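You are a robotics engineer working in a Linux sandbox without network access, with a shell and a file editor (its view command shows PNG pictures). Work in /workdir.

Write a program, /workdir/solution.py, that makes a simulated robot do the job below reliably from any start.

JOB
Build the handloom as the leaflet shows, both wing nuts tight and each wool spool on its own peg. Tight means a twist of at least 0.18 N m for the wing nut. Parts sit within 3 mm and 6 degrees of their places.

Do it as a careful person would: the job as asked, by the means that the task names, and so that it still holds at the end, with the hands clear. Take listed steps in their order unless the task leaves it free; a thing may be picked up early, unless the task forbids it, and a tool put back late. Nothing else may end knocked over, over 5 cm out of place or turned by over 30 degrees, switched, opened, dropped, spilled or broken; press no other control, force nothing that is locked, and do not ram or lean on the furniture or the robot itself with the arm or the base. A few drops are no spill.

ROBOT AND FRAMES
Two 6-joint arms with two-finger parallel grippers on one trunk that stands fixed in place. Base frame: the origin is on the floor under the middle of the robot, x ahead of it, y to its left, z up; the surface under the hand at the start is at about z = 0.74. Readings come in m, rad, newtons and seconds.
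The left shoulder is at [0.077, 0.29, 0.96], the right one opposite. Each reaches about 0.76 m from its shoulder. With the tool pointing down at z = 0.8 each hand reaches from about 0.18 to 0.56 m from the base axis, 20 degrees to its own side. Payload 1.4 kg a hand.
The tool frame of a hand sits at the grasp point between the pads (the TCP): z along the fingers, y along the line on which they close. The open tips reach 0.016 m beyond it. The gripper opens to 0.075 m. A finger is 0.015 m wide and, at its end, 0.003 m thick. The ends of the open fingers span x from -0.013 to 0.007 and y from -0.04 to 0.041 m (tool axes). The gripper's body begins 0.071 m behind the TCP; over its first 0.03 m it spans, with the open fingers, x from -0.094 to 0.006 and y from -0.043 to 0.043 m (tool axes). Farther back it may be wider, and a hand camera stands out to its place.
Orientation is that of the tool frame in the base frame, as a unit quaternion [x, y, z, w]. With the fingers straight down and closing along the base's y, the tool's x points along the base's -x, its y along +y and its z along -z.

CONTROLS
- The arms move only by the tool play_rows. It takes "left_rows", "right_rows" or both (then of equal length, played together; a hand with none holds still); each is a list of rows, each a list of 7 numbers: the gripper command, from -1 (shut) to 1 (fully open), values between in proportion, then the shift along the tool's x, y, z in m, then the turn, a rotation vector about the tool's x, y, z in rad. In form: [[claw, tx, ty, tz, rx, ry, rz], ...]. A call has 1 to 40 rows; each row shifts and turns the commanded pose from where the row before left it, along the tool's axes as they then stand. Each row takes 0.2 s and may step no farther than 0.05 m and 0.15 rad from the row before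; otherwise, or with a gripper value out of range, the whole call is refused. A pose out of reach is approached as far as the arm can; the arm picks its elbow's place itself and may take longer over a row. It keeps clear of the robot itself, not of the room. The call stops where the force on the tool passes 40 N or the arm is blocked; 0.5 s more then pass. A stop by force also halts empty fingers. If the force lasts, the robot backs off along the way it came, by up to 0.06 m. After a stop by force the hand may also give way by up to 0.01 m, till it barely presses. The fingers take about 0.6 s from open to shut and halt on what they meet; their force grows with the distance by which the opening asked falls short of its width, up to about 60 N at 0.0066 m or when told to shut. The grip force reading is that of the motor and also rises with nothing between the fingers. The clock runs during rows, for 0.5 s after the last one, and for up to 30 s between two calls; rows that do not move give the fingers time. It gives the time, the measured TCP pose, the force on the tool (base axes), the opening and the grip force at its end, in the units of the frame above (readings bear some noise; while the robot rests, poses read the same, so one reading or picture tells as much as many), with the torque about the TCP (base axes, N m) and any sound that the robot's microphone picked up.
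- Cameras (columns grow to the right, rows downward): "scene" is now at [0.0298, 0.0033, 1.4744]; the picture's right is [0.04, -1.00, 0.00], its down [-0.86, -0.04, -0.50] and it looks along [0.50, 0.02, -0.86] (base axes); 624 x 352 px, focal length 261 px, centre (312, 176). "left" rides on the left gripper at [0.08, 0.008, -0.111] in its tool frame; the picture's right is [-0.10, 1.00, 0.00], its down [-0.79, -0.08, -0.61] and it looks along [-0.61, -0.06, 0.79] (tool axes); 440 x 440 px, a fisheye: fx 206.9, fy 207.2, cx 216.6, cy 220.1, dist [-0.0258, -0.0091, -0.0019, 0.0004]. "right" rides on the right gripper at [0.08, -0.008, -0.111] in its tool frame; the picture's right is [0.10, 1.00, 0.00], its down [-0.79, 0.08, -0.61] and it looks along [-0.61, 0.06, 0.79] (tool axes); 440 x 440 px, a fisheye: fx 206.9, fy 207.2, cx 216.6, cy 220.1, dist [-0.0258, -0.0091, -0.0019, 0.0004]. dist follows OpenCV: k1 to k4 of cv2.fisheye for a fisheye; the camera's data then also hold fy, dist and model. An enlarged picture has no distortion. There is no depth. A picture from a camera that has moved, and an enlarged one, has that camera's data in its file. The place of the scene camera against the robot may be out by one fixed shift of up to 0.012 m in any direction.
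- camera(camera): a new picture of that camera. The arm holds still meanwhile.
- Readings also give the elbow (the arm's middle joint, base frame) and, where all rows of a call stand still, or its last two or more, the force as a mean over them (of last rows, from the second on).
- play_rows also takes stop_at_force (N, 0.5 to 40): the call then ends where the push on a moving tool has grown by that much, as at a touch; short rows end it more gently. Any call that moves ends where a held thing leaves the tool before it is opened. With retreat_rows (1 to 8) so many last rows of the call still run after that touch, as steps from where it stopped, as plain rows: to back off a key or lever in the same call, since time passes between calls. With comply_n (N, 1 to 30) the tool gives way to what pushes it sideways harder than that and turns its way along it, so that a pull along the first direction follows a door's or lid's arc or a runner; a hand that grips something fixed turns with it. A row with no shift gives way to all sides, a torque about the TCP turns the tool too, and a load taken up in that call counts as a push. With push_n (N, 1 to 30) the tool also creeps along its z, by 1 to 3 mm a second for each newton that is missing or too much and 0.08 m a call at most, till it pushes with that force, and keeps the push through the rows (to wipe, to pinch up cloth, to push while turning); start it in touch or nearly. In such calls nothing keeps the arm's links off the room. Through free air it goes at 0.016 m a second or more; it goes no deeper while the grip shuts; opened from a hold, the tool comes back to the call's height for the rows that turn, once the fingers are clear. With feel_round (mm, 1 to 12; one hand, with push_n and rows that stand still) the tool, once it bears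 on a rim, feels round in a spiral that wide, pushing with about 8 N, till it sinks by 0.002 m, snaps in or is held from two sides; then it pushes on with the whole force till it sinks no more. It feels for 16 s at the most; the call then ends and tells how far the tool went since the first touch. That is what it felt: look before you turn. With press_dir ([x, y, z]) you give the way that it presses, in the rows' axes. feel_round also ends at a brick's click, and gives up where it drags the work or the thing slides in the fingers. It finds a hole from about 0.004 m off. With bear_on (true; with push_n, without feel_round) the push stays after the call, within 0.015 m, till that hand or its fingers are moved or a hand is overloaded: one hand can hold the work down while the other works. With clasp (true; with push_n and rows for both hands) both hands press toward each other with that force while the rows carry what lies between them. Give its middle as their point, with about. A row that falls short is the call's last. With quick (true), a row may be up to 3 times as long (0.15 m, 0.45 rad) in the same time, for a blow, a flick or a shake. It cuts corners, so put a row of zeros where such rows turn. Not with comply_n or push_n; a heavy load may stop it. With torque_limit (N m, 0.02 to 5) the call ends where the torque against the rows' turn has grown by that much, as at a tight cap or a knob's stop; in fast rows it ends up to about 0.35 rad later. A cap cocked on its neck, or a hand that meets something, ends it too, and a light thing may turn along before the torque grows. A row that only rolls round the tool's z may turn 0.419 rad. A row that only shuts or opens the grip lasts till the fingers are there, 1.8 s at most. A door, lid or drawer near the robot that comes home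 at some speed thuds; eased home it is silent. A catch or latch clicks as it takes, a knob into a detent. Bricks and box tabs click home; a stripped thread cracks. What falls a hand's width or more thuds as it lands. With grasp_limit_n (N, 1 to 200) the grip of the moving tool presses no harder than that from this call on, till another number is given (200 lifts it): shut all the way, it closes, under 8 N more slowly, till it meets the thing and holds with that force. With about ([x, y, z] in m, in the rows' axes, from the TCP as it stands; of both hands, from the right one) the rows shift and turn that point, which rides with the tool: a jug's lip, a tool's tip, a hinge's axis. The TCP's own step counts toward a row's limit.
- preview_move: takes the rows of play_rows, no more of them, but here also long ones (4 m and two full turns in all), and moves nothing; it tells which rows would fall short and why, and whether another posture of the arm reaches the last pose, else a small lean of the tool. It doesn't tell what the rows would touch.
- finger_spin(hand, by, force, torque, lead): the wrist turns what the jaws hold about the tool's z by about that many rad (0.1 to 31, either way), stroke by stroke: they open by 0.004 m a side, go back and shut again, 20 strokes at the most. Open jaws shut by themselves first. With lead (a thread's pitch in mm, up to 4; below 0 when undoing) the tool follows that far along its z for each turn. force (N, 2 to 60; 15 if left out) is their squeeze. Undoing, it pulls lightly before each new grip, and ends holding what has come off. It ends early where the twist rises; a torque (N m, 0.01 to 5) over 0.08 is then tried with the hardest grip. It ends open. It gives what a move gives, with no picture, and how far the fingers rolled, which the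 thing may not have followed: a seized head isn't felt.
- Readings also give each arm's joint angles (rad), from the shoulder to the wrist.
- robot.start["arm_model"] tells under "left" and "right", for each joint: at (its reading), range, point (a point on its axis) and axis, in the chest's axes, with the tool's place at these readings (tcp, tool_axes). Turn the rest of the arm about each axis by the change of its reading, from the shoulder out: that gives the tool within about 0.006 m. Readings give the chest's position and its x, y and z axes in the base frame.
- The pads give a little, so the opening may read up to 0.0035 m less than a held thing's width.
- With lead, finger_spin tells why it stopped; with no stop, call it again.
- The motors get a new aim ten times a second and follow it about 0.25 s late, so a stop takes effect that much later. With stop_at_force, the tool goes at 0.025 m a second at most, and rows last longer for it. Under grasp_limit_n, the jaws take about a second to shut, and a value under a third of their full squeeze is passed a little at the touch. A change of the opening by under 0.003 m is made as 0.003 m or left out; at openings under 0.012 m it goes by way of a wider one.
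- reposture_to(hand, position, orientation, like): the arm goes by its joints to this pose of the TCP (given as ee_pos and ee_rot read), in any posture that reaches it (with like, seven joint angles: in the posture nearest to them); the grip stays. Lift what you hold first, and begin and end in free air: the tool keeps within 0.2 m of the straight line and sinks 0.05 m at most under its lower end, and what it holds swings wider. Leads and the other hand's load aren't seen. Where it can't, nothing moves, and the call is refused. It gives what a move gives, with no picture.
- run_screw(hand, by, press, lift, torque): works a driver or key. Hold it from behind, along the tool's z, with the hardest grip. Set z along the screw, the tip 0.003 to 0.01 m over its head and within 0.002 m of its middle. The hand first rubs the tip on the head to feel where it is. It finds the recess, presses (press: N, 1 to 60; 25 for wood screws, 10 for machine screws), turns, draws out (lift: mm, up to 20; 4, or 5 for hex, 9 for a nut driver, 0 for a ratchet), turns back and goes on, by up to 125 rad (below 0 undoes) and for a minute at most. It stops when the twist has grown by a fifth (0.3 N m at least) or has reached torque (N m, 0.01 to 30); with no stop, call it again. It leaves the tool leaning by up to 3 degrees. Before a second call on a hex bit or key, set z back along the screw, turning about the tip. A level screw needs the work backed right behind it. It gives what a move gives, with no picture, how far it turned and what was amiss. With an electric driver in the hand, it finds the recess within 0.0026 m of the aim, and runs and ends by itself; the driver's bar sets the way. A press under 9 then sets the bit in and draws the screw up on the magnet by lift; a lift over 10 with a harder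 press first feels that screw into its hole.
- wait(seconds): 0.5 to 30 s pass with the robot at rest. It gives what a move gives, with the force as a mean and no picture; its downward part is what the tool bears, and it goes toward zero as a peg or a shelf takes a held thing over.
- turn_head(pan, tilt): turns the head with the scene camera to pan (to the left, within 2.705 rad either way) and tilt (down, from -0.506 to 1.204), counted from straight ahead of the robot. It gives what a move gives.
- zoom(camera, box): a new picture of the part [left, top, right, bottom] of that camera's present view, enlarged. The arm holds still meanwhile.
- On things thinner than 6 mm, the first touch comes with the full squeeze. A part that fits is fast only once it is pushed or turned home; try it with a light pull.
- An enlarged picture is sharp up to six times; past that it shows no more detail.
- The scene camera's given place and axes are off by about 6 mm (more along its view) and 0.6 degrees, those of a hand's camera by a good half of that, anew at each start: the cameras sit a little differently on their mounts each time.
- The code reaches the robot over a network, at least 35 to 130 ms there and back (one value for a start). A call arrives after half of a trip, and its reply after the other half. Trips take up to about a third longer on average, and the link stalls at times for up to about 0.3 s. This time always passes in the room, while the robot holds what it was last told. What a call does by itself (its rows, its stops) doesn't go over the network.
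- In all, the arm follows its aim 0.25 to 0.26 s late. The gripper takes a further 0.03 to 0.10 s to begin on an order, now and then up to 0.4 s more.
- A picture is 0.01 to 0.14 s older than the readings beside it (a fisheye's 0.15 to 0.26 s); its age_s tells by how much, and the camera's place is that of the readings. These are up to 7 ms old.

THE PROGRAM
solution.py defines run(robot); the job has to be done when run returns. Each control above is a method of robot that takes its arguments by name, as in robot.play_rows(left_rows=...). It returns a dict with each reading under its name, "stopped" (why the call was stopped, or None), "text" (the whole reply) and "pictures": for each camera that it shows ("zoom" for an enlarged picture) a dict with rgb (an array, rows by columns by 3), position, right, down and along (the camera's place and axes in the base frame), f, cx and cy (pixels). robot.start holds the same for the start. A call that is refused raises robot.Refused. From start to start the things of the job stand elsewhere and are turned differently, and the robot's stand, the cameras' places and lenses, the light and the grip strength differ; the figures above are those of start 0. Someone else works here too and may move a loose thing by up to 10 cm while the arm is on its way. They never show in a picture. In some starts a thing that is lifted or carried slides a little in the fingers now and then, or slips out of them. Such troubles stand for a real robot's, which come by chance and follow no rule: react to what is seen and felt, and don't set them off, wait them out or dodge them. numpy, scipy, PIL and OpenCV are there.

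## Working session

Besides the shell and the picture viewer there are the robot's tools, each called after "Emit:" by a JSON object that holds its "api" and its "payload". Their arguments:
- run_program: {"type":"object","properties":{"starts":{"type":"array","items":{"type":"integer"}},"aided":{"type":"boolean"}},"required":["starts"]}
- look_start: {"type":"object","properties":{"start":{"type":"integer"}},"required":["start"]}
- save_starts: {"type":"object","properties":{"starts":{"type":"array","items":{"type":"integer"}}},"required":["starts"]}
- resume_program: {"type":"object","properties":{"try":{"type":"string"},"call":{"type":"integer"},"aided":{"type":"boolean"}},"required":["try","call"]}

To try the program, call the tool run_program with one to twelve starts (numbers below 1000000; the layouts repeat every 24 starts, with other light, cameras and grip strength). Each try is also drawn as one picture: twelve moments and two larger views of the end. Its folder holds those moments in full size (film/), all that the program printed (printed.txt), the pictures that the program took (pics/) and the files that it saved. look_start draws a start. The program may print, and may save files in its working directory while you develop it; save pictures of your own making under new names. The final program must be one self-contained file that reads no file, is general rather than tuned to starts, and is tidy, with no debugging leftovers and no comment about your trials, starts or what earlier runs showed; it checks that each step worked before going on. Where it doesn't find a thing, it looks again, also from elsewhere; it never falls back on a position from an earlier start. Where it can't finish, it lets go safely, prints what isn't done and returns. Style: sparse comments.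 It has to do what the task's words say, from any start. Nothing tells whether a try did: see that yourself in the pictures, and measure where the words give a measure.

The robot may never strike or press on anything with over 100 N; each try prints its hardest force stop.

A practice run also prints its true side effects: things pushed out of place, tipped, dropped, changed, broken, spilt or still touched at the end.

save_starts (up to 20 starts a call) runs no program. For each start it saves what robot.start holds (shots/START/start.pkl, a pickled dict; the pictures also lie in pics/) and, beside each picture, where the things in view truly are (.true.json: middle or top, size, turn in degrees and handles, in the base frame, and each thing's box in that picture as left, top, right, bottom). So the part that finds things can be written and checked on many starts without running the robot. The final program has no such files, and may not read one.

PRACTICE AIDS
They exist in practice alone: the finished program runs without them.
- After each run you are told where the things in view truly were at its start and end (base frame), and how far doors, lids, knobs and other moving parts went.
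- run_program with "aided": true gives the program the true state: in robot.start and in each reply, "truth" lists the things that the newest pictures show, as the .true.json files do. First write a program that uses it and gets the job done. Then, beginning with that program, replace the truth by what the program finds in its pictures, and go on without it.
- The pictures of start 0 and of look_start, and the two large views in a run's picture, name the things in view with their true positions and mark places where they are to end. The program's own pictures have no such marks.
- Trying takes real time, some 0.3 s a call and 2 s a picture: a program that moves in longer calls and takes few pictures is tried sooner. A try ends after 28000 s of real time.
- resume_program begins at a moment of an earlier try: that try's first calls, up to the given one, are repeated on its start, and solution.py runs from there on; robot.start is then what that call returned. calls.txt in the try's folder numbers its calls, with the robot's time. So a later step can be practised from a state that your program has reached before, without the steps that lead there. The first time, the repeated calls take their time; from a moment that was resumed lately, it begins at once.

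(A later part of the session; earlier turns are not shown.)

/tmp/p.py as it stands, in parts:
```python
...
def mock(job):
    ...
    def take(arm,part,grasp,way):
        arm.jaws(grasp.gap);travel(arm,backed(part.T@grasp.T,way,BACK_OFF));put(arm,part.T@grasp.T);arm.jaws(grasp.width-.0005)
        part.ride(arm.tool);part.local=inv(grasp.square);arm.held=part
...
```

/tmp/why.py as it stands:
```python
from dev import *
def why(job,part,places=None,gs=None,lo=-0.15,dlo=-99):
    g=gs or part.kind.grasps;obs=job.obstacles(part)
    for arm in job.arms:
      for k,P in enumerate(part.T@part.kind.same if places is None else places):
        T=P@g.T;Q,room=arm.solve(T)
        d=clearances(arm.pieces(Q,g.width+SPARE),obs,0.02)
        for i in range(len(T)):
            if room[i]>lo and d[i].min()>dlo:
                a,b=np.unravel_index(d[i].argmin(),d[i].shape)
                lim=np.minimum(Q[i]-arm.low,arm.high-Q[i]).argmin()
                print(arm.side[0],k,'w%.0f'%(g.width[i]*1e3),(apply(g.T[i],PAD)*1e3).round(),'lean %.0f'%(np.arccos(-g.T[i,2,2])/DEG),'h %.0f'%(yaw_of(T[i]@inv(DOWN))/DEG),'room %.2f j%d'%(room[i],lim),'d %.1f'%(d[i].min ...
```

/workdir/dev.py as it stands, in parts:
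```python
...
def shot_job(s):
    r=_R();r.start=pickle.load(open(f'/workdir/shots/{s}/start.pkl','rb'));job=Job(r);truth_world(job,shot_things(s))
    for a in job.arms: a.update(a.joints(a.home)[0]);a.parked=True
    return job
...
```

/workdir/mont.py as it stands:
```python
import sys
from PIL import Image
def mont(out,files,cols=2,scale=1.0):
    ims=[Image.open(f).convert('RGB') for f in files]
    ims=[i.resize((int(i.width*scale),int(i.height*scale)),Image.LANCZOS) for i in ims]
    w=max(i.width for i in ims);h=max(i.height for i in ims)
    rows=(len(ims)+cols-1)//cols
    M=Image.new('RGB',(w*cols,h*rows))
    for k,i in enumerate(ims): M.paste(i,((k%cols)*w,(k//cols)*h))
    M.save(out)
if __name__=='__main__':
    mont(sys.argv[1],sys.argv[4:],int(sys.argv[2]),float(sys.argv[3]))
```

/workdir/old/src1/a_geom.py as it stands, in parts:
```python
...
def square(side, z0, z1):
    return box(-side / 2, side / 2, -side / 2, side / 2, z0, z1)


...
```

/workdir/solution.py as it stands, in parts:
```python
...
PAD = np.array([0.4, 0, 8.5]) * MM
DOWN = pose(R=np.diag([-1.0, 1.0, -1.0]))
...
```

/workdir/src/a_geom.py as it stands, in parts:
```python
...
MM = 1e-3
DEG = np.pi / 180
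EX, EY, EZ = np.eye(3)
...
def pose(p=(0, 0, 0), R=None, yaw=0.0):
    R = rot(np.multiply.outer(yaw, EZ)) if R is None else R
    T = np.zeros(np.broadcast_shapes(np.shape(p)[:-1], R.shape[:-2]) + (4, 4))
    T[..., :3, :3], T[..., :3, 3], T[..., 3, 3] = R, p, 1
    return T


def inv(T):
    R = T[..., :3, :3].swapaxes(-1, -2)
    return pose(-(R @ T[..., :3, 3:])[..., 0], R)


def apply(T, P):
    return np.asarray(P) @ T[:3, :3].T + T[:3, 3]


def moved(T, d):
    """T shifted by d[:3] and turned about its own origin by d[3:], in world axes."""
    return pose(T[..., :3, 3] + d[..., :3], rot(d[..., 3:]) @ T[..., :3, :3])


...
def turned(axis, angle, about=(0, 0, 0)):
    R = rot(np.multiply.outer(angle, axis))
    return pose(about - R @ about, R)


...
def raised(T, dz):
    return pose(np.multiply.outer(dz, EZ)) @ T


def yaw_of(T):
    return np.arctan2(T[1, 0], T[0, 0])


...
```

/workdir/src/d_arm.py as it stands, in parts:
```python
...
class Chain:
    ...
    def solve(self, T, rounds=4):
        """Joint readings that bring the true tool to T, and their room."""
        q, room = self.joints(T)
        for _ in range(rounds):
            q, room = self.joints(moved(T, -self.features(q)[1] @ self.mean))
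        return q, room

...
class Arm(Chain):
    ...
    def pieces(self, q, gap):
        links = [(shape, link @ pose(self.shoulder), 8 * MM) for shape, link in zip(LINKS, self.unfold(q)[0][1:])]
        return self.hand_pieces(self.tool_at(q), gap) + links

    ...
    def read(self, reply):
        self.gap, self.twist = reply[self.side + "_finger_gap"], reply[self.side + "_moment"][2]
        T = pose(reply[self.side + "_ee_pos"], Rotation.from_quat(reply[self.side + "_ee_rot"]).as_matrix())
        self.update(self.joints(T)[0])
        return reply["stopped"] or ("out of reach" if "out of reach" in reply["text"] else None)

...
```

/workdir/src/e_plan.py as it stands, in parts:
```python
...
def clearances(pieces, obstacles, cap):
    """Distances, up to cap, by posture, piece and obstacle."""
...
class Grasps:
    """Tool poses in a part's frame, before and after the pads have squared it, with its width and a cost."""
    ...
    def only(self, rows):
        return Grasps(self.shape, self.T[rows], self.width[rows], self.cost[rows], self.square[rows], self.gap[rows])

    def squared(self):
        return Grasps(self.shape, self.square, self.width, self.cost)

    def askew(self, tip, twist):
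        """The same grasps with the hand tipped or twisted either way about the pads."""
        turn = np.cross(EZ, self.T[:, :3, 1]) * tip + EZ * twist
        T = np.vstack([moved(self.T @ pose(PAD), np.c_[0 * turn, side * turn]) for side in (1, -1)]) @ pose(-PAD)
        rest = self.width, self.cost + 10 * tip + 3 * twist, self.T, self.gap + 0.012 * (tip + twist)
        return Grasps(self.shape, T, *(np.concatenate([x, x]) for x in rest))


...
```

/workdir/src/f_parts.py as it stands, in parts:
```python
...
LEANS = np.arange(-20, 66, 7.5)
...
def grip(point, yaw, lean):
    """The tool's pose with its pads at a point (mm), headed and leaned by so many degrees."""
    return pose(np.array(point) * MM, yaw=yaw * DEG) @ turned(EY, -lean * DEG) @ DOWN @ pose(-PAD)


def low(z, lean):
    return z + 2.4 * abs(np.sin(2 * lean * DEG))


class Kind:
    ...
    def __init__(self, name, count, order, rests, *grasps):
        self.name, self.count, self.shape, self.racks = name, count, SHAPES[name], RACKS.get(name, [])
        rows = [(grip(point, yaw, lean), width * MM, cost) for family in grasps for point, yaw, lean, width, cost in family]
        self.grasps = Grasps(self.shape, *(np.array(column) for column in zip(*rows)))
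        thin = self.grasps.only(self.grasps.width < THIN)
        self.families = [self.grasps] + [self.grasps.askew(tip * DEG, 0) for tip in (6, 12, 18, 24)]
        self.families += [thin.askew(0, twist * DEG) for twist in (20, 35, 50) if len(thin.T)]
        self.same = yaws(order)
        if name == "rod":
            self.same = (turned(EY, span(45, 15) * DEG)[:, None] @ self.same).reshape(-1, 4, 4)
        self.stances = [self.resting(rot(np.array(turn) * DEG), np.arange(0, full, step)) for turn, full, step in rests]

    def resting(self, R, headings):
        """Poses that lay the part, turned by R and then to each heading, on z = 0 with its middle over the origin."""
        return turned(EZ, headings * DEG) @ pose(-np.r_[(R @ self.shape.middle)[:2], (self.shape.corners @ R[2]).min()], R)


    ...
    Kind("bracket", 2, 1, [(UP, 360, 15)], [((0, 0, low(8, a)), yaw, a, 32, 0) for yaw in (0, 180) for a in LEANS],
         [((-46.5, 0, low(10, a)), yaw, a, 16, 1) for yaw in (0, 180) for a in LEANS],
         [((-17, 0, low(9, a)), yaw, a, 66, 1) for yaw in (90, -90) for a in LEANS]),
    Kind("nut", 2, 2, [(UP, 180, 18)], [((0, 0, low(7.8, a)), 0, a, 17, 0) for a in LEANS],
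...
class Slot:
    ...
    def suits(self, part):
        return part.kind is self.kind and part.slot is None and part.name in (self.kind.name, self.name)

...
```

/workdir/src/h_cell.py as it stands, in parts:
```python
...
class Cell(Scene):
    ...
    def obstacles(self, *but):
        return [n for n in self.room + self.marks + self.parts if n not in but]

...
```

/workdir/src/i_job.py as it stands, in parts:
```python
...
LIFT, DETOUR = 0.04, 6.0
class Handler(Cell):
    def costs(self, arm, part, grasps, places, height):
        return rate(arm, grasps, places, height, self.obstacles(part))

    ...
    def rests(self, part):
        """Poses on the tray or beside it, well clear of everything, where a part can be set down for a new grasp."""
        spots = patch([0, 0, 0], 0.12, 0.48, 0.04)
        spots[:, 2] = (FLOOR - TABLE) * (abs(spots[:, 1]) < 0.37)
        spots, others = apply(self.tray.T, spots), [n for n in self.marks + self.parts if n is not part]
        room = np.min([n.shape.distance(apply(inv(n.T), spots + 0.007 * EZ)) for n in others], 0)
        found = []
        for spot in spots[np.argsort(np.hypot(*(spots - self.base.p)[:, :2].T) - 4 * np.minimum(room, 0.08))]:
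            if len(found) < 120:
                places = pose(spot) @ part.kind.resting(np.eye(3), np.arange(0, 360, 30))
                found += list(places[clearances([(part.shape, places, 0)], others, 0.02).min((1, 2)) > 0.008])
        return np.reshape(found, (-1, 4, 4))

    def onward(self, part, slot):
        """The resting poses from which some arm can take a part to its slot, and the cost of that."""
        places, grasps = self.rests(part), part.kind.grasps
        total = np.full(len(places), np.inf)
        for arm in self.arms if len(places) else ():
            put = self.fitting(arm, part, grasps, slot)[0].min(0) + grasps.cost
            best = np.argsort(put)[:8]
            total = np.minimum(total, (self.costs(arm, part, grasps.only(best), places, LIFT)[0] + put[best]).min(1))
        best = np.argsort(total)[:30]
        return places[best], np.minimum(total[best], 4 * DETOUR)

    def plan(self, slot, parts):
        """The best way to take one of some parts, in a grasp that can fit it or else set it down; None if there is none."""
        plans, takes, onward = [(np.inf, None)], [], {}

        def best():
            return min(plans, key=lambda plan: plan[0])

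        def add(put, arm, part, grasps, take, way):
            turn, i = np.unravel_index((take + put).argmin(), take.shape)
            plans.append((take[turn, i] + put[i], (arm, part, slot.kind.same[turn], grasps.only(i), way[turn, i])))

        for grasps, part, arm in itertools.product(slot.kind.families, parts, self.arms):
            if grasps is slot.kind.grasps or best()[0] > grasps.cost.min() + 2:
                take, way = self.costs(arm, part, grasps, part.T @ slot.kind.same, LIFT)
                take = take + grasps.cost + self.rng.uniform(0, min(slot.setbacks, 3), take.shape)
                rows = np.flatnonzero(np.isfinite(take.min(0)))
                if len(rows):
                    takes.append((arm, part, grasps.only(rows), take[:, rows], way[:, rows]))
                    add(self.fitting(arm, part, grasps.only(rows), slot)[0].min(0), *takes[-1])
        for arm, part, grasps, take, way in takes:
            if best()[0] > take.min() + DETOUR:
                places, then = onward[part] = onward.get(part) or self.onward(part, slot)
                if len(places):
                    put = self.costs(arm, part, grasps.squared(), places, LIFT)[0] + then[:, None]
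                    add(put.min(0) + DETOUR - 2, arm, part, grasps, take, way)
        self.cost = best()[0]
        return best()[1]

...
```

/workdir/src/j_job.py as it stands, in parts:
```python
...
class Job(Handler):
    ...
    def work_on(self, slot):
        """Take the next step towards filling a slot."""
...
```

```bash
cd /workdir && (./py /tmp/p.py 0 1 2 4 5 6 7 8 9 10 11 > /tmp/pa.txt 2>&1 & ./py /tmp/p.py 12 13 14 15 16 17 18 19 20 21 22 23 > /tmp/pb.txt 2>&1; wait); cat /tmp/pa.txt /tmp/pb.txt | sed -E 's/ (lef|rig)pos:[lr]0\.[0-9]//g; s/ (hedrod|ROD|topbea|...spo|...bra):[lr](0\.[0-9]|1\.[0-4])( |$)/ /g; s/ (hedrod|ROD|topbea|...spo|...bra):[lr](0\.[0-9]|1\.[0-4])( |$)/ /g'
```

```text
== 0 [330.  11.] 26 s lowbea:r0.8 rigbra:l1.6 lefbra:l4.6 lefwinnut:l1.4(t8 l4 n18 any 230) rigwinnut:l2.0(t6 r4 n23 any 235) crespo:l0.4 
== 1 [430. -89.] 23 s lowbea:l4.7s12 rigbra:r2.3 lefbra:l9.0>r1.6 lefwinnut:r1.3(t5 r4 n23 any 205) rigwinnut:r1.2(t7 r5 n20 any 160) crespo:l0.1 
== 2 [380. -39.] 34 s lowbea:l0.9 rigbra:l3.7 lefbra:l9.9>r1.9 lefwinnut:r1.3(t6 r4 n22 any 220) rigwinnut:r2.4(t8 r4 n19 any 210) crespo:l0.1 
== 4 [380. -39.] 25 s lowbea:l1.1 rigbra:l2.2 lefbra:l9.7>r1.8 lefwinnut:r1.4(t8 r4 n19 any 220) rigwinnut:r1.2(t6 r4 n22 any 210) crespo:l0.1 
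== 5 [380.  11.] 15 s lowbea:r0.9 rigbra:l1.8 lefbra:l2.3 lefwinnut:r1.4(t5 l5 n23 any 215) rigwinnut:r2.1(t6 r5 n20 any 215) crespo:l0.1 
== 6 [ 380. -140.] 24 s lowbea:l1.8s6 rigbra:l7.9>r1.6 lefbra:l1.8 lefwinnut:r1.2(t6 r4 n22 any 220) rigwinnut:r1.2(t8 r4 n19 any 160) crespo:l0.1 
== 7 [380. -89.] 18 s lowbea:l1.1 rigbra:l8.0>r1.7 lefbra:l2.1 lefwinnut:r1.2(t5 r4 n23 any 225) rigwinnut:r1.5(t7 r4 n20 any 195) crespo:r0.1 
== 8 [380.  11.] 27 s lowbea:r0.8 rigbra:l1.8 lefbra:l1.8 lefwinnut:r1.3(t5 l5 n23 any 215) rigwinnut:r1.2(t5 r5 n23 any 215) crespo:l0.1 
== 9 [380. -39.] 26 s lowbea:l0.9 rigbra:l2.2 lefbra:l2.8 lefwinnut:r1.3(t6 r4 n22 any 220) rigwinnut:r8.5>r1.2(t8 r4 n19 any 210) crespo:l0.1 
== 10 [330.  11.] 27 s lowbea:r0.8 rigbra:l2.5 lefbra:l3.2 lefwinnut:l1.2(t8 l4 n18 any 230) rigwinnut:r8.3>r1.2(t7 r4 n20 any 235) crespo:l0.5 
== 11 [430. -89.] 25 s lowbea:l4.4s12 rigbra:l8.3>r1.6 lefbra:l3.3 lefwinnut:r1.3(t5 r4 n23 any 205) rigwinnut:r1.3(t7 r5 n20 any 160) crespo:l0.1 
== 12 [380.  60.] 23 s lowbea:r0.9 rigbra:l3.4 lefbra:l8.0>l1.7 lefwinnut:r1.4(t5 l4 n22 any 205) rigwinnut:r1.9(t6 r5 n22 any 220) crespo:l0.1 
== 13 [380. -39.] 28 s lowbea:r1.1 rigbra:l8.4>l1.8 lefbra:FAIL no way to bring the left bracket lefwinnut:r3.3(t3 r4 n25 any 220) rigwinnut:FAIL missing crespo:l0.1 
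== 14 [380.  60.] 30 s lowbea:r0.9 rigbra:l1.6 lefbra:l1.6 lefwinnut:r1.3(t5 l4 n22 any 205) rigwinnut:r10.3s35>r1.2(t6 r5 n22 any 220) crespo:l0.1 
== 15 [380. -89.] 31 s lowbea:l1.9 rigbra:l7.9>r1.7 lefbra:l2.2 lefwinnut:r1.2(t5 r4 n23 any 225) rigwinnut:r9.6s20>r1.2(t7 r4 n20 any 195) crespo:r0.1 
== 16 [380.  60.] 25 s lowbea:l0.9 rigbra:l1.6 lefbra:l2.2 lefwinnut:l1.3(t8 l4 n19 any 205) rigwinnut:r1.2(t6 r5 n22 any 220) crespo:l0.1 
== 17 [380.  11.] 26 s lowbea:r0.9 rigbra:l1.6 lefbra:l8.1>l1.7 lefwinnut:l1.4(t8 l5 n20 any 215) rigwinnut:FAIL missing crespo:l0.1 
== 18 [ 330. -140.] 28 s lowbea:r2.9 rigbra:l7.9>r1.6 lefbra:l8.9>r1.6 lefwinnut:r1.2(t6 r4 n22 any 240) rigwinnut:FAIL no way to bring the right wing nut crespo:l0.4 
== 19 [430. -39.] 20 s lowbea:l3.4s12 rigbra:l8.4>r1.7 lefbra:l2.1 lefwinnut:l2.1(t8 r4 n21 any 210) rigwinnut:r2.1(t8 r5 n19 any 190) crespo:l0.1 
== 20 [380.  11.] 33 s lowbea:r0.9 rigbra:l1.9 lefbra:FAIL no way to bring the left bracket lefwinnut:r1.7(t2 l5 n26 any 215) rigwinnut:r2.6(t6 r5 n20 any 215) crespo:l0.1 
== 21 [380.  11.] 23 s lowbea:r0.9 rigbra:l1.7 lefbra:l2.5 lefwinnut:r1.4(t5 l5 n23 any 215) rigwinnut:r1.3(t5 r5 n23 any 215) crespo:l0.1 
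== 22 [330. -39.] 15 s lowbea:r0.8 rigbra:l1.8 lefbra:l2.2 lefwinnut:r1.2(t6 l4 n22 any 235) rigwinnut:r1.2(t8 r3 n19 any 225) bluspo:r2.8s6 
== 23 [ 380. -140.] 14 s lowbea:l1.8s6 rigbra:r1.6 lefbra:l2.2 lefwinnut:r1.5(t4 r4 n25 any 220) rigwinnut:r1.8(t8 r4 n19 any 160) crespo:l0.1 
```

```bash
cd /workdir && cat > /tmp/w2.py <<'EOF'
exec(open('/tmp/why.py').read())
def show(s,kind):
    job=shot_job(s)
    print('==',s,'tray',job.tray.p*1e3)
    for p in job.parts:
        if p.kind.name in(kind,'spool','nut','bracket'): print(p.name,(p.p-job.tray.p)*1e3,'%.0f'%(yaw_of(p.T)/DEG), p.p*1e3)
    return job
for s,k in((13,'bracket'),(20,'bracket'),(18,'nut')): show(s,k)
EOF
./py /tmp/w2.py; python3 mont.py v/m.png 2 1.3 shots/13/pics/000_scene.png shots/20/pics/000_scene.png shots/18/pics/000_scene.png
```

```text
== 13 tray [455.  -39.5 740. ]
bracket [  2.83 199.25   6.  ] -162 [457.83 159.75 746.  ]
bracket [255.78 259.59   0.  ] -84 [710.78 220.09 740.  ]
red spool [-150.   334.5    6. ] -17 [305. 295. 746.]
blue spool [ 46.  343.5   6. ] 51 [501. 304. 746.]
cream spool [-82.  227.5   6. ] -58 [373. 188. 746.]
orange spool [117.  291.5   6. ] -49 [572. 252. 746.]
nut [-146.  -255.5    6. ] -24 [ 309. -295.  746.]
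== 20 tray [455.   10.5 740. ]
bracket [ -8.63 289.67   6.  ] -82 [446.37 300.17 746.  ]
bracket [267.51 252.41   0.  ] -56 [722.51 262.91 740.  ]
red spool [-121.   261.5    6. ] 120 [334. 272. 746.]
blue spool [ 34.  161.5   6. ] -5 [489. 172. 746.]
cream spool [-45.  225.5   6. ] -150 [410. 236. 746.]
orange spool [124.  265.5   6. ] -80 [579. 276. 746.]
nut [-198.  -272.5    0. ] -114 [ 257. -262.  740.]
nut [-127.  -207.5    6. ] -67 [ 328. -197.  746.]
== 18 tray [ 405.  -139.5  740. ]
bracket [ 49.42 200.73   6.  ] 143 [454.42  61.23 746.  ]
bracket [ 77.25 323.51   6.  ] -144 [482.25 184.01 746.  ]
red spool [-57.  303.5   6. ] -90 [348. 164. 746.]
blue spool [151.  161.5   6. ] 119 [556.  22. 746.]
cream spool [-124.   213.5    6. ] -170 [281.  74. 746.]
orange spool [219.  304.5   0. ] -46 [624. 165. 740.]
nut [-194.    45.5    0. ] 50 [211. -94. 740.]
nut [ -48.  -463.5    0. ] -80 [ 357. -603.  740.]
```

View /workdir/v/m.png

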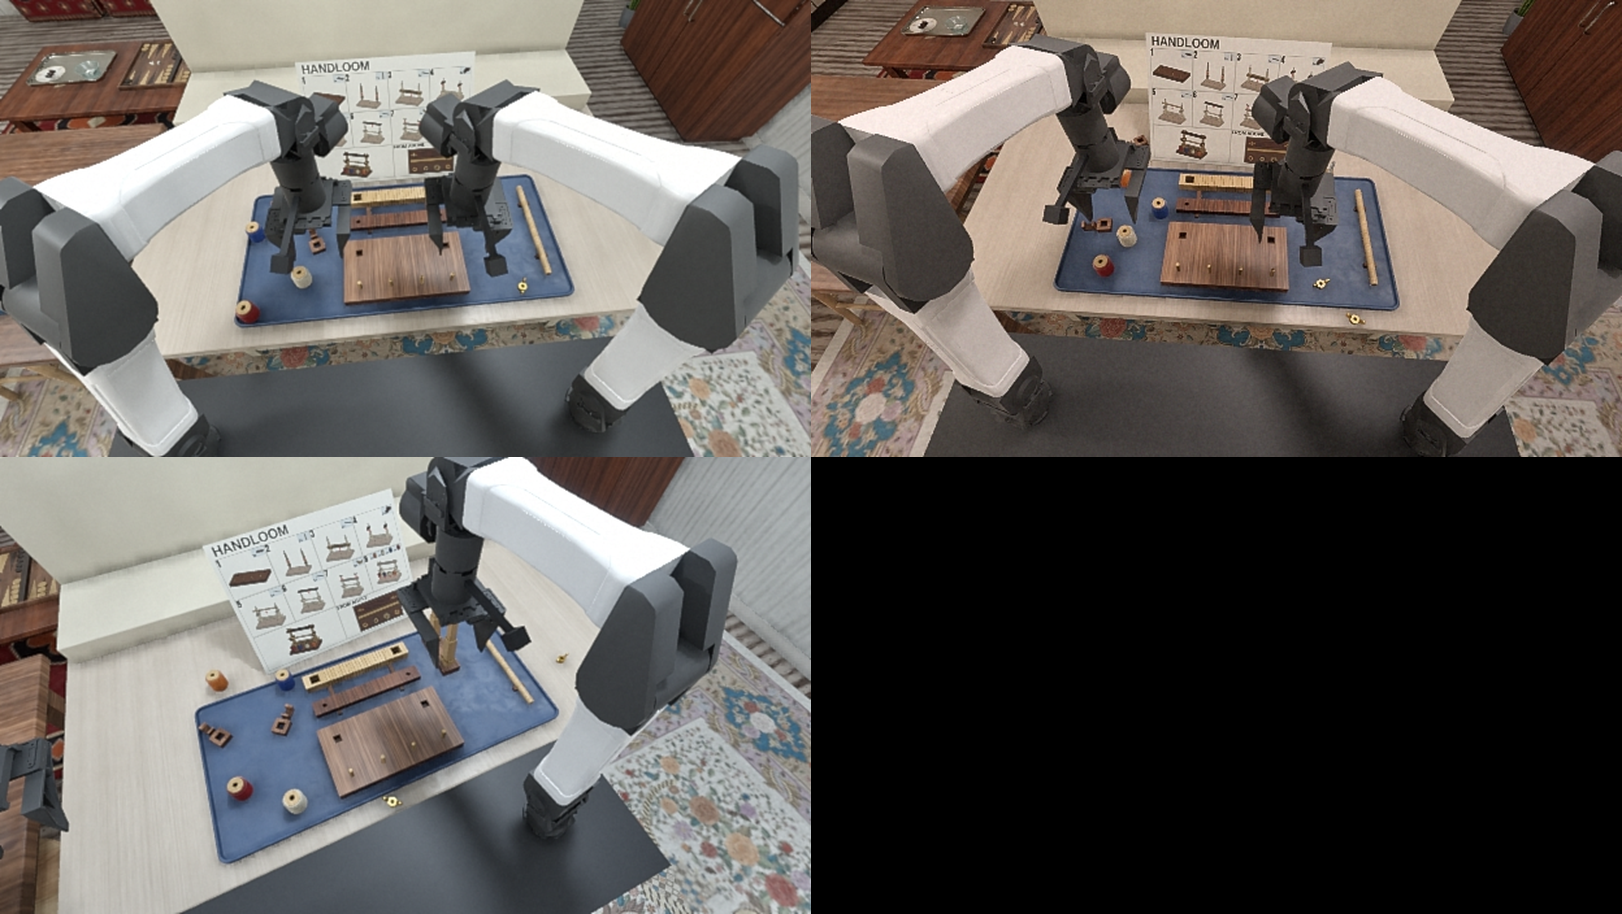

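```bash
cd /workdir && cat > /tmp/w2.py <<'EOF'
exec(open('/tmp/why.py').read())
def why2(job,part,g,lo=-0.1):
    obs=job.obstacles(part);rows=[]
    for arm in job.arms:
      for k,P in enumerate(part.T@part.kind.same):
        T=P@g.T;Q,room=arm.solve(T);r2=arm.solve(raised(T,LIFT))[1]
        d=clearances(arm.pieces(Q,g.gap),obs,0.02)
        c,w=job.costs(arm,part,g,P[None],LIFT)
        for i in range(len(T)):
            if room[i]>lo:
                a,b=np.unravel_index(d[i].argmin(),d[i].shape)
                lim=np.minimum(Q[i]-arm.low,arm.high-Q[i]).argmin()
                rows.append((min(room[i]*50,d[i].min()*1e3),' '.join(map(str,(arm.side[0],k,'w%.0f'%(g.width[i]*1e3),(apply(g.T[i],PAD)*1e3).round(),'lean %.0f'%(np.arccos(-g.T[i,2,2])/DEG),'h %.0f'%(yaw_of(T[i]@inv(DOWN))/DEG),'room %.2f/%.2f j%d'%(room[i],r2[i],lim),'d %.1f'%(d[i].min()*1e3),a,obs[b].name,'c %.1f'%c[0,i])))))
    for r in sorted(rows,reverse=True)[:5]: print('   ',r[1])
for s,k,f in((13,'bracket',1),(20,'bracket',1),(18,'nut',0)):
    job=shot_job(s);p=[p for p in job.parts if p.kind.name==k][f]
    print('==',s)
    for i,g in enumerate(p.kind.families):
        if i in(0,2,4,5,6,7): print(i);why2(job,p,g)
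EOF
./py /tmp/w2.py
```

```text
== 13
0
    l 0 w66 [-17.   0.  11.] lean 55 h 6 room 0.75/0.84 j1 d -6.5 5 orange spool c inf
    l 0 w66 [-17.   0.  11.] lean 47 h 6 room 0.50/0.48 j1 d -8.3 5 orange spool c inf
    l 0 w66 [-17.   0.  11.] lean 40 h 6 room 0.01/-0.03 j2 d -9.3 5 orange spool c inf
    l 0 w66 [-17.   0.  11.] lean 62 h 6 room 0.77/0.87 j1 d -22.5 5 table c inf
2
    l 0 w66 [-17.   0.  11.] lean 49 h -7 room 0.33/0.31 j1 d -5.9 3 leaflet c inf
    l 0 w66 [-17.   0.  11.] lean 56 h -11 room 0.71/0.79 j1 d -6.4 5 orange spool c inf
    l 0 w66 [-17.   0.  11.] lean 56 h 23 room 0.77/0.86 j1 d -8.2 5 orange spool c inf
    l 0 w66 [-17.   0.  11.] lean 49 h 19 room 0.64/0.63 j1 d -12.4 5 orange spool c inf
    l 0 w66 [-17.   0.  11.] lean 41 h 16 room 0.17/0.13 j2 d -14.3 5 orange spool c inf
4
    l 0 w66 [-17.   0.  11.] lean 58 h -24 room 0.60/0.63 j1 d -12.3 1 table c inf
    l 0 w66 [-17.   0.  11.] lean 58 h 36 room 0.76/0.86 j1 d -14.3 5 orange spool c inf
    l 0 w66 [-17.   0.  11.] lean 52 h 30 room 0.73/0.76 j1 d -15.5 5 orange spool c inf
    l 0 w66 [-17.   0.  11.] lean 46 h 25 room 0.30/0.28 j1 d -15.6 5 orange spool c inf
    l 0 w66 [-17.   0.  11.] lean 52 h -18 room 0.14/0.14 j2 d -17.3 3 leaflet c inf
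== 20
0
    l 0 w66 [-17.   0.  11.] lean 55 h 34 room 0.35/0.36 j1 d -15.6 3 leaflet c inf
    l 0 w66 [-17.   0.  11.] lean 47 h 34 room -0.01/-0.04 j2 d -15.7 3 leaflet c inf
    l 0 w16 [-46.   0.  12.] lean 62 h -56 room -0.00/0.01 j2 d -21.6 5 table c inf
    l 0 w66 [-17.   0.  11.] lean 62 h 34 room 0.66/0.70 j1 d -22.6 5 table c inf
2
    l 0 w16 [-46.   0.  12.] lean 49 h -69 room 0.23/0.20 j2 d 0.9 1 table c inf
    l 0 w16 [-46.   0.  12.] lean 41 h -66 room 0.01/-0.04 j2 d 0.9 1 table c inf
    l 0 w16 [-46.   0.  12.] lean 56 h -73 room 0.40/0.40 j4 d -0.0 5 table c inf
    l 0 w32 [ 0.  0. 10.] lean 56 h -73 room 0.06/0.07 j2 d -2.8 1 table c inf
    l 0 w66 [-17.   0.  11.] lean 41 h 44 room 0.09/0.05 j2 d -5.3 3 leaflet c inf
4
    l 0 w16 [-46.   0.  12.] lean 46 h -75 room 0.69/0.67 j1 d -2.7 1 table c inf
    l 0 w16 [-46.   0.  12.] lean 52 h -80 room 0.77/0.85 j1 d -2.7 1 table c inf
    l 0 w16 [-46.   0.  12.] lean 40 h -71 room 0.48/0.43 j1 d -2.7 1 table c inf
    l 0 w16 [-46.   0.  12.] lean 34 h -67 room 0.21/0.16 j2 d -2.7 1 table c inf
    l 0 w16 [-46.   0.  12.] lean 58 h -86 room 0.72/0.72 j4 d -2.8 1 table c inf
== 18
0
    l 1 w4 [-16.   0.  16.] lean 40 h -130 room 0.72/0.72 j5 d -1.7 0 tray c inf
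    l 1 w17 [ 0.  0. 10.] lean 47 h -130 room 0.61/0.61 j4 d -1.7 0 tray c inf
    l 1 w4 [-16.   0.  16.] lean 47 h -130 room 0.60/0.60 j4 d -1.8 0 tray c inf
    l 1 w4 [-16.   0.  16.] lean 32 h -130 room 0.75/0.75 j5 d -1.8 0 tray c inf
    r 0 w4 [16.  0. 16.] lean 5 h 50 room 0.87/0.74 j2 d -2.2 1 tray c inf
2
    l 1 w4 [16.  0. 16.] lean 41 h -120 room 0.68/0.68 j4 d 2.0 4 base c 1.3
    r 0 w4 [-16.   0.  16.] lean 13 h 51 room 0.72/0.76 j2 d -0.8 5 stand c inf
    l 1 w4 [-16.   0.  16.] lean 49 h -143 room 0.65/0.65 j4 d -1.4 0 tray c inf
    l 1 w4 [-16.   0.  16.] lean 56 h -147 room 0.51/0.51 j4 d -2.4 5 floor c inf
    l 1 w4 [-16.   0.  16.] lean 21 h -126 room 0.59/0.47 j3 d -3.1 4 stand c inf
4
    l 1 w4 [16.  0. 16.] lean 34 h -119 room 0.30/0.19 j3 d 3.3 3 stand c 1.4
    r 0 w4 [-16.   0.  16.] lean 24 h 52 room 0.76/0.75 j2 d -3.6 3 base c inf
    l 0 w4 [-16.   0.  16.] lean 24 h 52 room 0.02/0.02 j5 d -3.6 3 base c inf
    l 0 w4 [16.  0. 16.] lean 24 h 49 room 0.05/-0.01 j5 d -3.7 1 tray c inf
    r 0 w4 [16.  0. 16.] lean 29 h 43 room 0.46/0.50 j2 d -3.7 1 tray c inf
5
    r 0 w4 [-16.   0.  16.] lean 20 h 70 room 0.64/0.52 j3 d 2.4 4 stand c inf
    l 1 w4 [-16.   0.  16.] lean 32 h -150 room 0.33/0.33 j5 d -0.9 0 tray c inf
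    r 0 w4 [-16.   0.  16.] lean 12 h 70 room 0.80/0.66 j3 d -0.9 4 stand c inf
    l 1 w4 [-16.   0.  16.] lean 40 h -150 room 0.26/0.26 j5 d -0.9 0 tray c inf
    r 0 w4 [16.  0. 16.] lean 10 h 70 room 0.57/0.62 j2 d -2.1 1 tray c inf
6
    l 1 w4 [-16.   0.  16.] lean 32 h -165 room 0.03/0.03 j5 d 1.0 0 tray c inf
    l 1 w4 [16.  0. 16.] lean 40 h -165 room 0.03/0.03 j5 d -2.6 3 stand c inf
    l 1 w4 [-16.   0.  16.] lean 40 h -165 room -0.06/-0.06 j5 d 0.3 2 base c inf
    l 1 w4 [-16.   0.  16.] lean 32 h -95 room 0.83/0.86 j2 d -3.0 0 tray c inf
    r 0 w4 [16.  0. 16.] lean 47 h 85 room 0.04/0.07 j2 d -3.1 1 tray c inf
7
    l 0 w4 [-16.   0.  16.] lean 20 h -0 room 0.39/0.29 j3 d -2.0 5 stand c inf
    r 0 w4 [-16.   0.  16.] lean 20 h -0 room 0.79/0.65 j3 d -2.0 5 stand c inf
    r 1 w4 [16.  0. 16.] lean 20 h -80 room -0.03/-0.03 j5 d -3.0 4 stand c inf
    l 1 w4 [-16.   0.  16.] lean 2 h -80 room 0.70/0.58 j3 d -3.1 0 tray c inf
    r 0 w4 [16.  0. 16.] lean 2 h 100 room 0.68/0.72 j2 d -3.1 1 tray c inf
```

```bash
cd /workdir && cat > /tmp/ed.py <<'EOF'
def sub(path,a,b):
    path='/workdir/src/'+path if '/' not in path else path
    s=open(path).read(); assert s.count(a)==1,(path,s.count(a),a); open(path,'w').write(s.replace(a,b))
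EOF
python3 - <<'EOF'
exec(open('/tmp/ed.py').read())
sub('i_job.py','''        found = []
        for spot in spots[np.argsort(np.hypot(*(spots - self.base.p)[:, :2].T) - 4 * np.minimum(room, 0.08))]:
            if len(found) < 120:
                places = pose(spot) @ part.kind.resting(np.eye(3), np.arange(0, 360, 30))
                found += list(places[clearances([(part.shape, places, 0)], others, 0.02).min((1, 2)) > 0.008])
        return np.reshape(found, (-1, 4, 4))
''','''        sides = [], []
        for spot in spots[np.argsort(np.hypot(*(spots - self.base.p)[:, :2].T) - 4 * np.minimum(room, 0.08))]:
            found = sides[int(spot[1] > self.base.p[1])]
            if len(found) < 100:
                places = pose(spot) @ part.kind.resting(np.eye(3), np.arange(0, 360, 30))
                found += list(places[clearances([(part.shape, places, 0)], others, 0.02).min((1, 2)) > 0.008])
        return np.reshape(sides[0] + sides[1], (-1, 4, 4))
''')
sub('i_job.py','''        best = np.argsort(total)[:30]
        return places[best], np.minimum(total[best], 4 * DETOUR)
''','''        return places, np.minimum(total, 4 * DETOUR)
''')
sub('i_job.py','''                    put = self.costs(arm, part, grasps.squared(), places, LIFT)[0] + then[:, None]
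                    add(put.min(0) + DETOUR - 2, arm, part, grasps, take, way)
''','''                    rows = np.argsort(take.min(0))[:8]
                    put = self.costs(arm, part, grasps.only(rows).squared(), places, LIFT)[0] + then[:, None]
                    add(put.min(0) + DETOUR - 2, arm, part, grasps.only(rows), take[:, rows], way[:, rows])
''')
sub('f_parts.py','''[((-46.5, 0, low(10, a)), yaw, a, 16, 1) for yaw in (0, 180) for a in LEANS]''','''[((-46.5, 0, low(z, a)), yaw, a, 16, z / 10) for z in (10, 13) for yaw in (0, 180) for a in LEANS]''')
EOF
(./py /tmp/p.py 13 18 2 > /tmp/pa.txt 2>&1 & ./py /tmp/p.py 20 14 15 > /tmp/pb.txt 2>&1; wait); cat /tmp/pa.txt /tmp/pb.txt | sed -E 's/ (lef|rig)pos:[lr]0\.[0-9]//g; s/ (hedrod|ROD|topbea|...spo|...bra):[lr](0\.[0-9]|1\.[0-4])( |$)/ /g; s/ (hedrod|ROD|topbea|...spo|...bra):[lr](0\.[0-9]|1\.[0-4])( |$)/ /g'
```

```text
== 13 [380. -39.] 27 s lowbea:r1.1 rigbra:l7.6>l2.1 lefbra:FAIL no way to bring the left bracket lefwinnut:r3.3(t3 r4 n25 any 220) rigwinnut:FAIL missing crespo:l0.1 
== 18 [ 330. -140.] 25 s lowbea:r2.9 rigbra:r6.1s12 lefbra:l8.9>r1.4 lefwinnut:r1.2(t6 r4 n22 any 240) rigwinnut:FAIL no way to bring the right wing nut crespo:l0.4 
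== 2 [380. -39.] 33 s lowbea:l0.9 rigbra:l3.7 lefbra:l8.0>l1.4 lefwinnut:r1.3(t6 r4 n22 any 220) rigwinnut:r2.4(t8 r4 n19 any 210) crespo:l0.1 
== 20 [380.  11.] 26 s lowbea:r0.9 rigbra:l1.8 lefbra:l3.9s12 lefwinnut:r1.7(t2 l5 n26 any 215) rigwinnut:r2.6(t6 r5 n20 any 215) crespo:l0.1 
== 14 [380.  60.] 25 s lowbea:r0.9 topbea:l0.0 lefwinnut:r1.3(t5 l4 n22 any 205) rigwinnut:r10.3s35>r1.2(t6 r5 n22 any 220) crespo:l0.1 
== 15 [380. -89.] 39 s lowbea:l1.9 rigbra:l7.1>r1.4 lefbra:l2.2 lefwinnut:r1.2(t5 r4 n23 any 225) rigwinnut:r9.6s20>r1.2(t7 r4 n20 any 195) crespo:r0.1 
```

```bash
cd /workdir && cat > /tmp/w3.py <<'EOF'
import sys;sys.argv=['a','1','2']
src=open('/tmp/p.py').read();exec(src[:src.index("def dry")])
def upto(s,name):
    job=shot_job(s);mock(job);job.note=lambda *a:None
    for slot in job.slots:
        if slot.name==name: return job,slot
        while not slot.part:
            try: job.work_on(slot)
            except Setback as e: print(e);return job,slot
EOF
cat > /tmp/w4.py <<'EOF'
exec(open('/tmp/w3.py').read())
for s,name in ((13,'left bracket'),(18,'right wing nut')):
    job,slot=upto(s,name);part=[p for p in job.parts if slot.suits(p)][0];print(s,part.p*1e3)
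    if s==13: job.parts=[p for p in job.parts if p.name!='orange spool']
    places,then=job.onward(part,slot)
    print('places',len(places),np.unique((places[:,:2,3]*25).round()*40,axis=0).tolist(),np.sort(then)[::20])
    for i,g in enumerate(part.kind.families):
        for arm in job.arms:
            take,way=job.costs(arm,part,g,part.T@slot.kind.same,LIFT);rows=np.flatnonzero(np.isfinite(take.min(0)))
            if len(rows):
                gg=g.only(rows)
                put=job.costs(arm,part,gg.squared(),places,LIFT)[0]
                print(i,arm.side,take.min(0)[rows],gg.width*1e3,np.arccos(-gg.square[:,2,2])/DEG,put.min(0),np.isfinite(put).sum(0))
EOF
./py /tmp/w4.py
```

```text
13 [710.78 220.09 740.  ]
places 202 [[320.0, -240.0], [320.0, -200.0], [320.0, 120.0], [360.0, -280.0], [360.0, -240.0], [360.0, -200.0], [360.0, 120.0], [400.0, -280.0], [400.0, -240.0], [400.0, -200.0], [400.0, 120.0], [440.0, -320.0], [440.0, -280.0], [440.0, -240.0], [440.0, -200.0], [440.0, 120.0], [440.0, 160.0], [440.0, 200.0], [440.0, 240.0], [480.0, -320.0], [480.0, -280.0], [480.0, 120.0], [480.0, 160.0], [480.0, 200.0], [480.0, 240.0], [520.0, 120.0], [520.0, 160.0], [520.0, 200.0], [560.0, -160.0], [560.0, -80.0], [560.0, -40.0], [560.0, 80.0], [560.0, 160.0], [560.0, 200.0], [600.0, -160.0], [600.0, -80.0], [600.0, -40.0], [600.0, 80.0]] [ 1.61  1.62  1.66  1.79  2.35 24.   24.   24.   24.   24.   24.  ]
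18 [211. -94. 740.]
places 216 [[320.0, -360.0], [320.0, -320.0], [360.0, -360.0], [360.0, -320.0], [360.0, 80.0], [400.0, 80.0], [400.0, 120.0], [440.0, -240.0], [440.0, -160.0], [440.0, -120.0], [440.0, -80.0], [440.0, 80.0], [440.0, 120.0], [440.0, 160.0], [480.0, -120.0], [480.0, 120.0], [480.0, 160.0], [520.0, -120.0]] [ 1.37  1.71  2.06  2.08  2.14  2.48  3.67 24.   24.   24.   24.  ]
```

```bash
cd /workdir && cat > /tmp/w4.py <<'EOF'
exec(open('/tmp/w3.py').read())
s2=open('/tmp/w2.py').read();exec(s2[s2.index('def why2'):s2.index('for s,k,f')])
for s,name in ((13,'left bracket'),(18,'right wing nut')):
    job,slot=upto(s,name);part=[p for p in job.parts if slot.suits(p)][0];print(s,part.p*1e3,job.leaflet.p*1e3)
    if s==13: job.parts=[p for p in job.parts if p.name!='orange spool']
    for i,g in enumerate(part.kind.families):
        if i in (0,1,2,4,5,6): print(i);why2(job,part,g)
EOF
./py /tmp/w4.py | awk '/^[0-9]/{c=0} {if(c++<4)print}'
```

```text
13 [710.78 220.09 740.  ] [653.  -39.5 740. ]
0
    l 0 w66 [-17.   0.  11.] lean 47 h 6 room 0.50/0.48 j1 d -3.2 3 leaflet c inf
    l 0 w66 [-17.   0.  11.] lean 40 h 6 room 0.01/-0.03 j2 d -3.3 3 leaflet c inf
    l 0 w66 [-17.   0.  11.] lean 55 h 6 room 0.75/0.84 j1 d -6.0 5 floor c inf
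1
    l 0 w66 [-17.   0.  11.] lean 40 h 11 room 0.09/0.05 j2 d -0.7 0 table c inf
    l 0 w66 [-17.   0.  11.] lean 48 h 13 room 0.57/0.56 j1 d -0.7 0 table c inf
    l 0 w66 [-17.   0.  11.] lean 48 h -1 room 0.41/0.40 j1 d -3.9 3 leaflet c inf
2
    l 0 w66 [-17.   0.  11.] lean 41 h 16 room 0.17/0.13 j2 d -4.7 0 table c inf
    l 0 w66 [-17.   0.  11.] lean 49 h 19 room 0.64/0.63 j1 d -4.7 0 table c inf
    l 0 w66 [-17.   0.  11.] lean 49 h -7 room 0.33/0.31 j1 d -5.9 3 leaflet c inf
4
    l 0 w66 [-17.   0.  11.] lean 46 h 25 room 0.30/0.28 j1 d -12.2 0 table c inf
    l 0 w66 [-17.   0.  11.] lean 52 h 30 room 0.73/0.76 j1 d -12.2 0 table c inf
    l 0 w66 [-17.   0.  11.] lean 58 h 36 room 0.76/0.86 j1 d -12.3 0 table c inf
18 [211. -94. 740.] [ 603.  -139.5  740. ]
0
    l 1 w4 [-16.   0.  16.] lean 32 h -130 room 0.75/0.75 j5 d -1.8 0 tray c inf
    r 0 w4 [16.  0. 16.] lean 5 h 50 room 0.87/0.74 j2 d -2.2 1 tray c inf
    r 0 w17 [0. 0. 9.] lean 12 h 50 room 0.77/0.64 j3 d -4.4 3 base c inf
1
    l 1 w4 [-16.   0.  16.] lean 40 h -135 room 0.73/0.73 j5 d -1.9 0 tray c inf
    l 1 w4 [-16.   0.  16.] lean 26 h -127 room 0.77/0.72 j5 d -2.4 0 tray c inf
    l 1 w4 [16.  0. 16.] lean 40 h -125 room 0.71/0.71 j4 d -2.9 4 stand c inf
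2
    l 1 w4 [-16.   0.  16.] lean 49 h -143 room 0.65/0.65 j4 d -2.0 8 top beam c inf
    l 1 w4 [-16.   0.  16.] lean 21 h -126 room 0.59/0.47 j3 d -3.1 4 stand c inf
    l 1 w4 [-16.   0.  16.] lean 28 h -124 room 0.67/0.55 j3 d -3.3 0 tray c inf
4
    l 1 w4 [-16.   0.  16.] lean 58 h -160 room 0.55/0.55 j4 d -6.2 4 stand c inf
    l 0 w4 [-16.   0.  16.] lean 24 h 49 room -0.01/-0.18 j5 d -7.7 8 rod c inf
    l 1 w4 [-16.   0.  16.] lean 24 h -129 room -0.03/-0.38 j3 d -9.3 5 rod c inf
5
    r 0 w4 [-16.   0.  16.] lean 20 h 70 room 0.64/0.52 j3 d 2.4 4 stand c inf
    r 0 w4 [-16.   0.  16.] lean 12 h 70 room 0.80/0.66 j3 d -0.9 4 stand c inf
    r 0 w4 [16.  0. 16.] lean 10 h 70 room 0.57/0.62 j2 d -2.1 1 tray c inf
6
    l 1 w4 [-16.   0.  16.] lean 32 h -95 room 0.83/0.86 j2 d -3.0 0 tray c inf
    r 0 w4 [16.  0. 16.] lean 47 h 85 room 0.04/0.07 j2 d -3.1 1 tray c inf
    r 0 w4 [16.  0. 16.] lean 40 h 85 room 0.13/0.17 j2 d -3.1 1 tray c inf
```

```bash
cd /workdir && cat > /tmp/w4.py <<'EOF'
exec(open('/tmp/w3.py').read())
job,slot=upto(18,'right wing nut');part=[p for p in job.parts if slot.suits(p)][0]
rng=np.random.default_rng(0);n=6000
obs=job.obstacles(part)
for name,pt,w,gap in (('hub',(0,0,8),17,40),('hub',(0,0,10),17,32),('wing',(16,0,16),3.6,16),('wing',(-16,0,16),3.6,16)):
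    lean=rng.uniform(-10,55,n);tip=rng.uniform(-25,25,n);tw=rng.uniform(-90,90,n)
    T=np.array([pose(np.array(pt)*MM,yaw=c*DEG)@turned(EX,b*DEG)@grip((0,0,0),0,a) for a,b,c in zip(lean,tip,tw)])
    for arm in job.arms:
      for k,P in enumerate(part.T@part.kind.same):
        W=P@T;Q,room=arm.solve(W);i=np.flatnonzero(room>0)
        if not len(i): continue
        d=clearances(arm.pieces(Q[i],gap*MM),obs,0.012)
        Q2,r2=arm.solve(raised(W[i],.03));d2=clearances(arm.pieces(Q2,gap*MM),obs,0.012)
        m=np.minimum(d.min((1,2)),d2.min((1,2)))-(r2<0)
        for j in np.argsort(-m)[:3]:
            if m[j]>0: print(name,pt,arm.side,k,'lean %.0f tip %.0f twist %.0f h %.0f d %.1f room %.2f'%(lean[i[j]],tip[i[j]],tw[i[j]],yaw_of(W[i[j]]@inv(DOWN))/DEG,m[j]*1e3,room[i[j]]),(m>.0012).sum())
EOF
./py /tmp/w4.py
```

```text
wing (16, 0, 16) left 1 lean 1 tip -12 twist 55 h -75 d 8.1 room 0.57 288
wing (16, 0, 16) left 1 lean -3 tip -11 twist 41 h -90 d 8.0 room 0.33 288
wing (16, 0, 16) left 1 lean 3 tip -12 twist 67 h -63 d 8.0 room 0.70 288
wing (16, 0, 16) right 1 lean -7 tip -4 twist 59 h -71 d 1.0 room 0.01 0
wing (-16, 0, 16) right 0 lean -9 tip 11 twist 35 h 87 d 7.9 room 0.79 128
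wing (-16, 0, 16) right 0 lean -6 tip 15 twist 40 h 92 d 7.6 room 0.77 128
wing (-16, 0, 16) right 0 lean 7 tip 13 twist 28 h 77 d 7.6 room 0.60 128
```

```bash
cd /workdir && python3 - <<'EOF'
exec(open('/tmp/ed.py').read())
sub('e_plan.py','''        """The same grasps with the hand tipped or twisted either way about the pads."""
        turn = np.cross(EZ, self.T[:, :3, 1]) * tip + EZ * twist
        T = np.vstack([moved(self.T @ pose(PAD), np.c_[0 * turn, side * turn]) for side in (1, -1)]) @ pose(-PAD)
        rest = self.width, self.cost + 10 * tip + 3 * twist, self.T, self.gap + 0.012 * (tip + twist)
        return Grasps(self.shape, T, *(np.concatenate([x, x]) for x in rest))
''','''        """The same grasps with the hand tipped and twisted either way about the pads."""
        turns = [np.cross(EZ, self.T[:, :3, 1]) * a + EZ * b for a, b in itertools.product({tip, -tip}, {twist, -twist})]
        T = np.vstack([moved(self.T @ pose(PAD), np.c_[0 * turn, turn]) for turn in turns]) @ pose(-PAD)
        rest = self.width, self.cost + 10 * tip + 3 * twist, self.T, self.gap + 0.012 * max(tip, twist)
        return Grasps(self.shape, T, *(np.concatenate([x] * len(turns)) for x in rest))
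''')
sub('f_parts.py','''        self.families += [thin.askew(0, twist * DEG) for twist in (20, 35, 50) if len(thin.T)]
''','''        self.families += [thin.askew(tip * DEG, twist * DEG) for tip in (0, 12) for twist in (20, 35, 50) if len(thin.T)]
''')
sub('f_parts.py','''         [((-17, 0, low(9, a)), yaw, a, 66, 1) for yaw in (90, -90) for a in LEANS]),''','''         [((-17, 0, low(9, a)), yaw, a, 66, 1) for yaw in (90, -90) for a in LEANS],
         [((-46.6, 0, low(14, a)), yaw, a, 6.7, 2) for yaw in (90, -90) for a in LEANS]),''')
sub('f_parts.py','''self.grasps.width < THIN)''','''self.grasps.width < 1.5 * THIN)''')
EOF
(./py /tmp/p.py 13 18 2 > /tmp/pa.txt 2>&1 & ./py /tmp/p.py 20 14 15 > /tmp/pb.txt 2>&1; wait); cat /tmp/pa.txt /tmp/pb.txt | sed -E 's/ (lef|rig)pos:[lr]0\.[0-9]//g; s/ (hedrod|ROD|topbea|...spo|...bra):[lr](0\.[0-9]|1\.[0-4])( |$)/ /g; s/ (hedrod|ROD|topbea|...spo|...bra):[lr](0\.[0-9]|1\.[0-4])( |$)/ /g'
```

```text
== 13 [380. -39.] 54 s lowbea:r1.1 rigbra:l7.6>l2.1 lefbra:FAIL no way to bring the left bracket 21s lefwinnut:r3.3(t3 r4 n25 any 220) rigwinnut:FAIL missing crespo:l0.1 
== 18 [ 330. -140.] 41 s lowbea:r2.9 rigbra:r6.1s12 lefbra:l8.9>r1.4 lefwinnut:r1.2(t6 r4 n22 any 240) rigwinnut:l11.5s23>r1.3(t8 r3 n19 any 195) crespo:l0.4 
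== 2 [380. -39.] 38 s lowbea:l0.9 rigbra:l3.7 lefbra:l8.0>l1.4 lefwinnut:r1.3(t6 r4 n22 any 220) rigwinnut:r2.4(t8 r4 n19 any 210) crespo:l0.1 
== 20 [380.  11.] 32 s lowbea:r0.9 rigbra:l1.8 lefbra:l3.9s12 lefwinnut:r1.7(t2 l5 n26 any 215) rigwinnut:r2.6(t6 r5 n20 any 215) crespo:l0.1 
== 14 [380.  60.] 33 s lowbea:r0.9 topbea:l0.0 lefwinnut:r1.3(t5 l4 n22 any 205) rigwinnut:r10.3s35>r1.2(t6 r5 n22 any 220) crespo:l0.1 
== 15 [380. -89.] 46 s lowbea:l1.9 rigbra:l7.1>r1.4 16s lefbra:l2.2 lefwinnut:r1.2(t5 r4 n23 any 225) rigwinnut:r9.6s20>r1.2(t7 r4 n20 any 195) crespo:r0.1 
```

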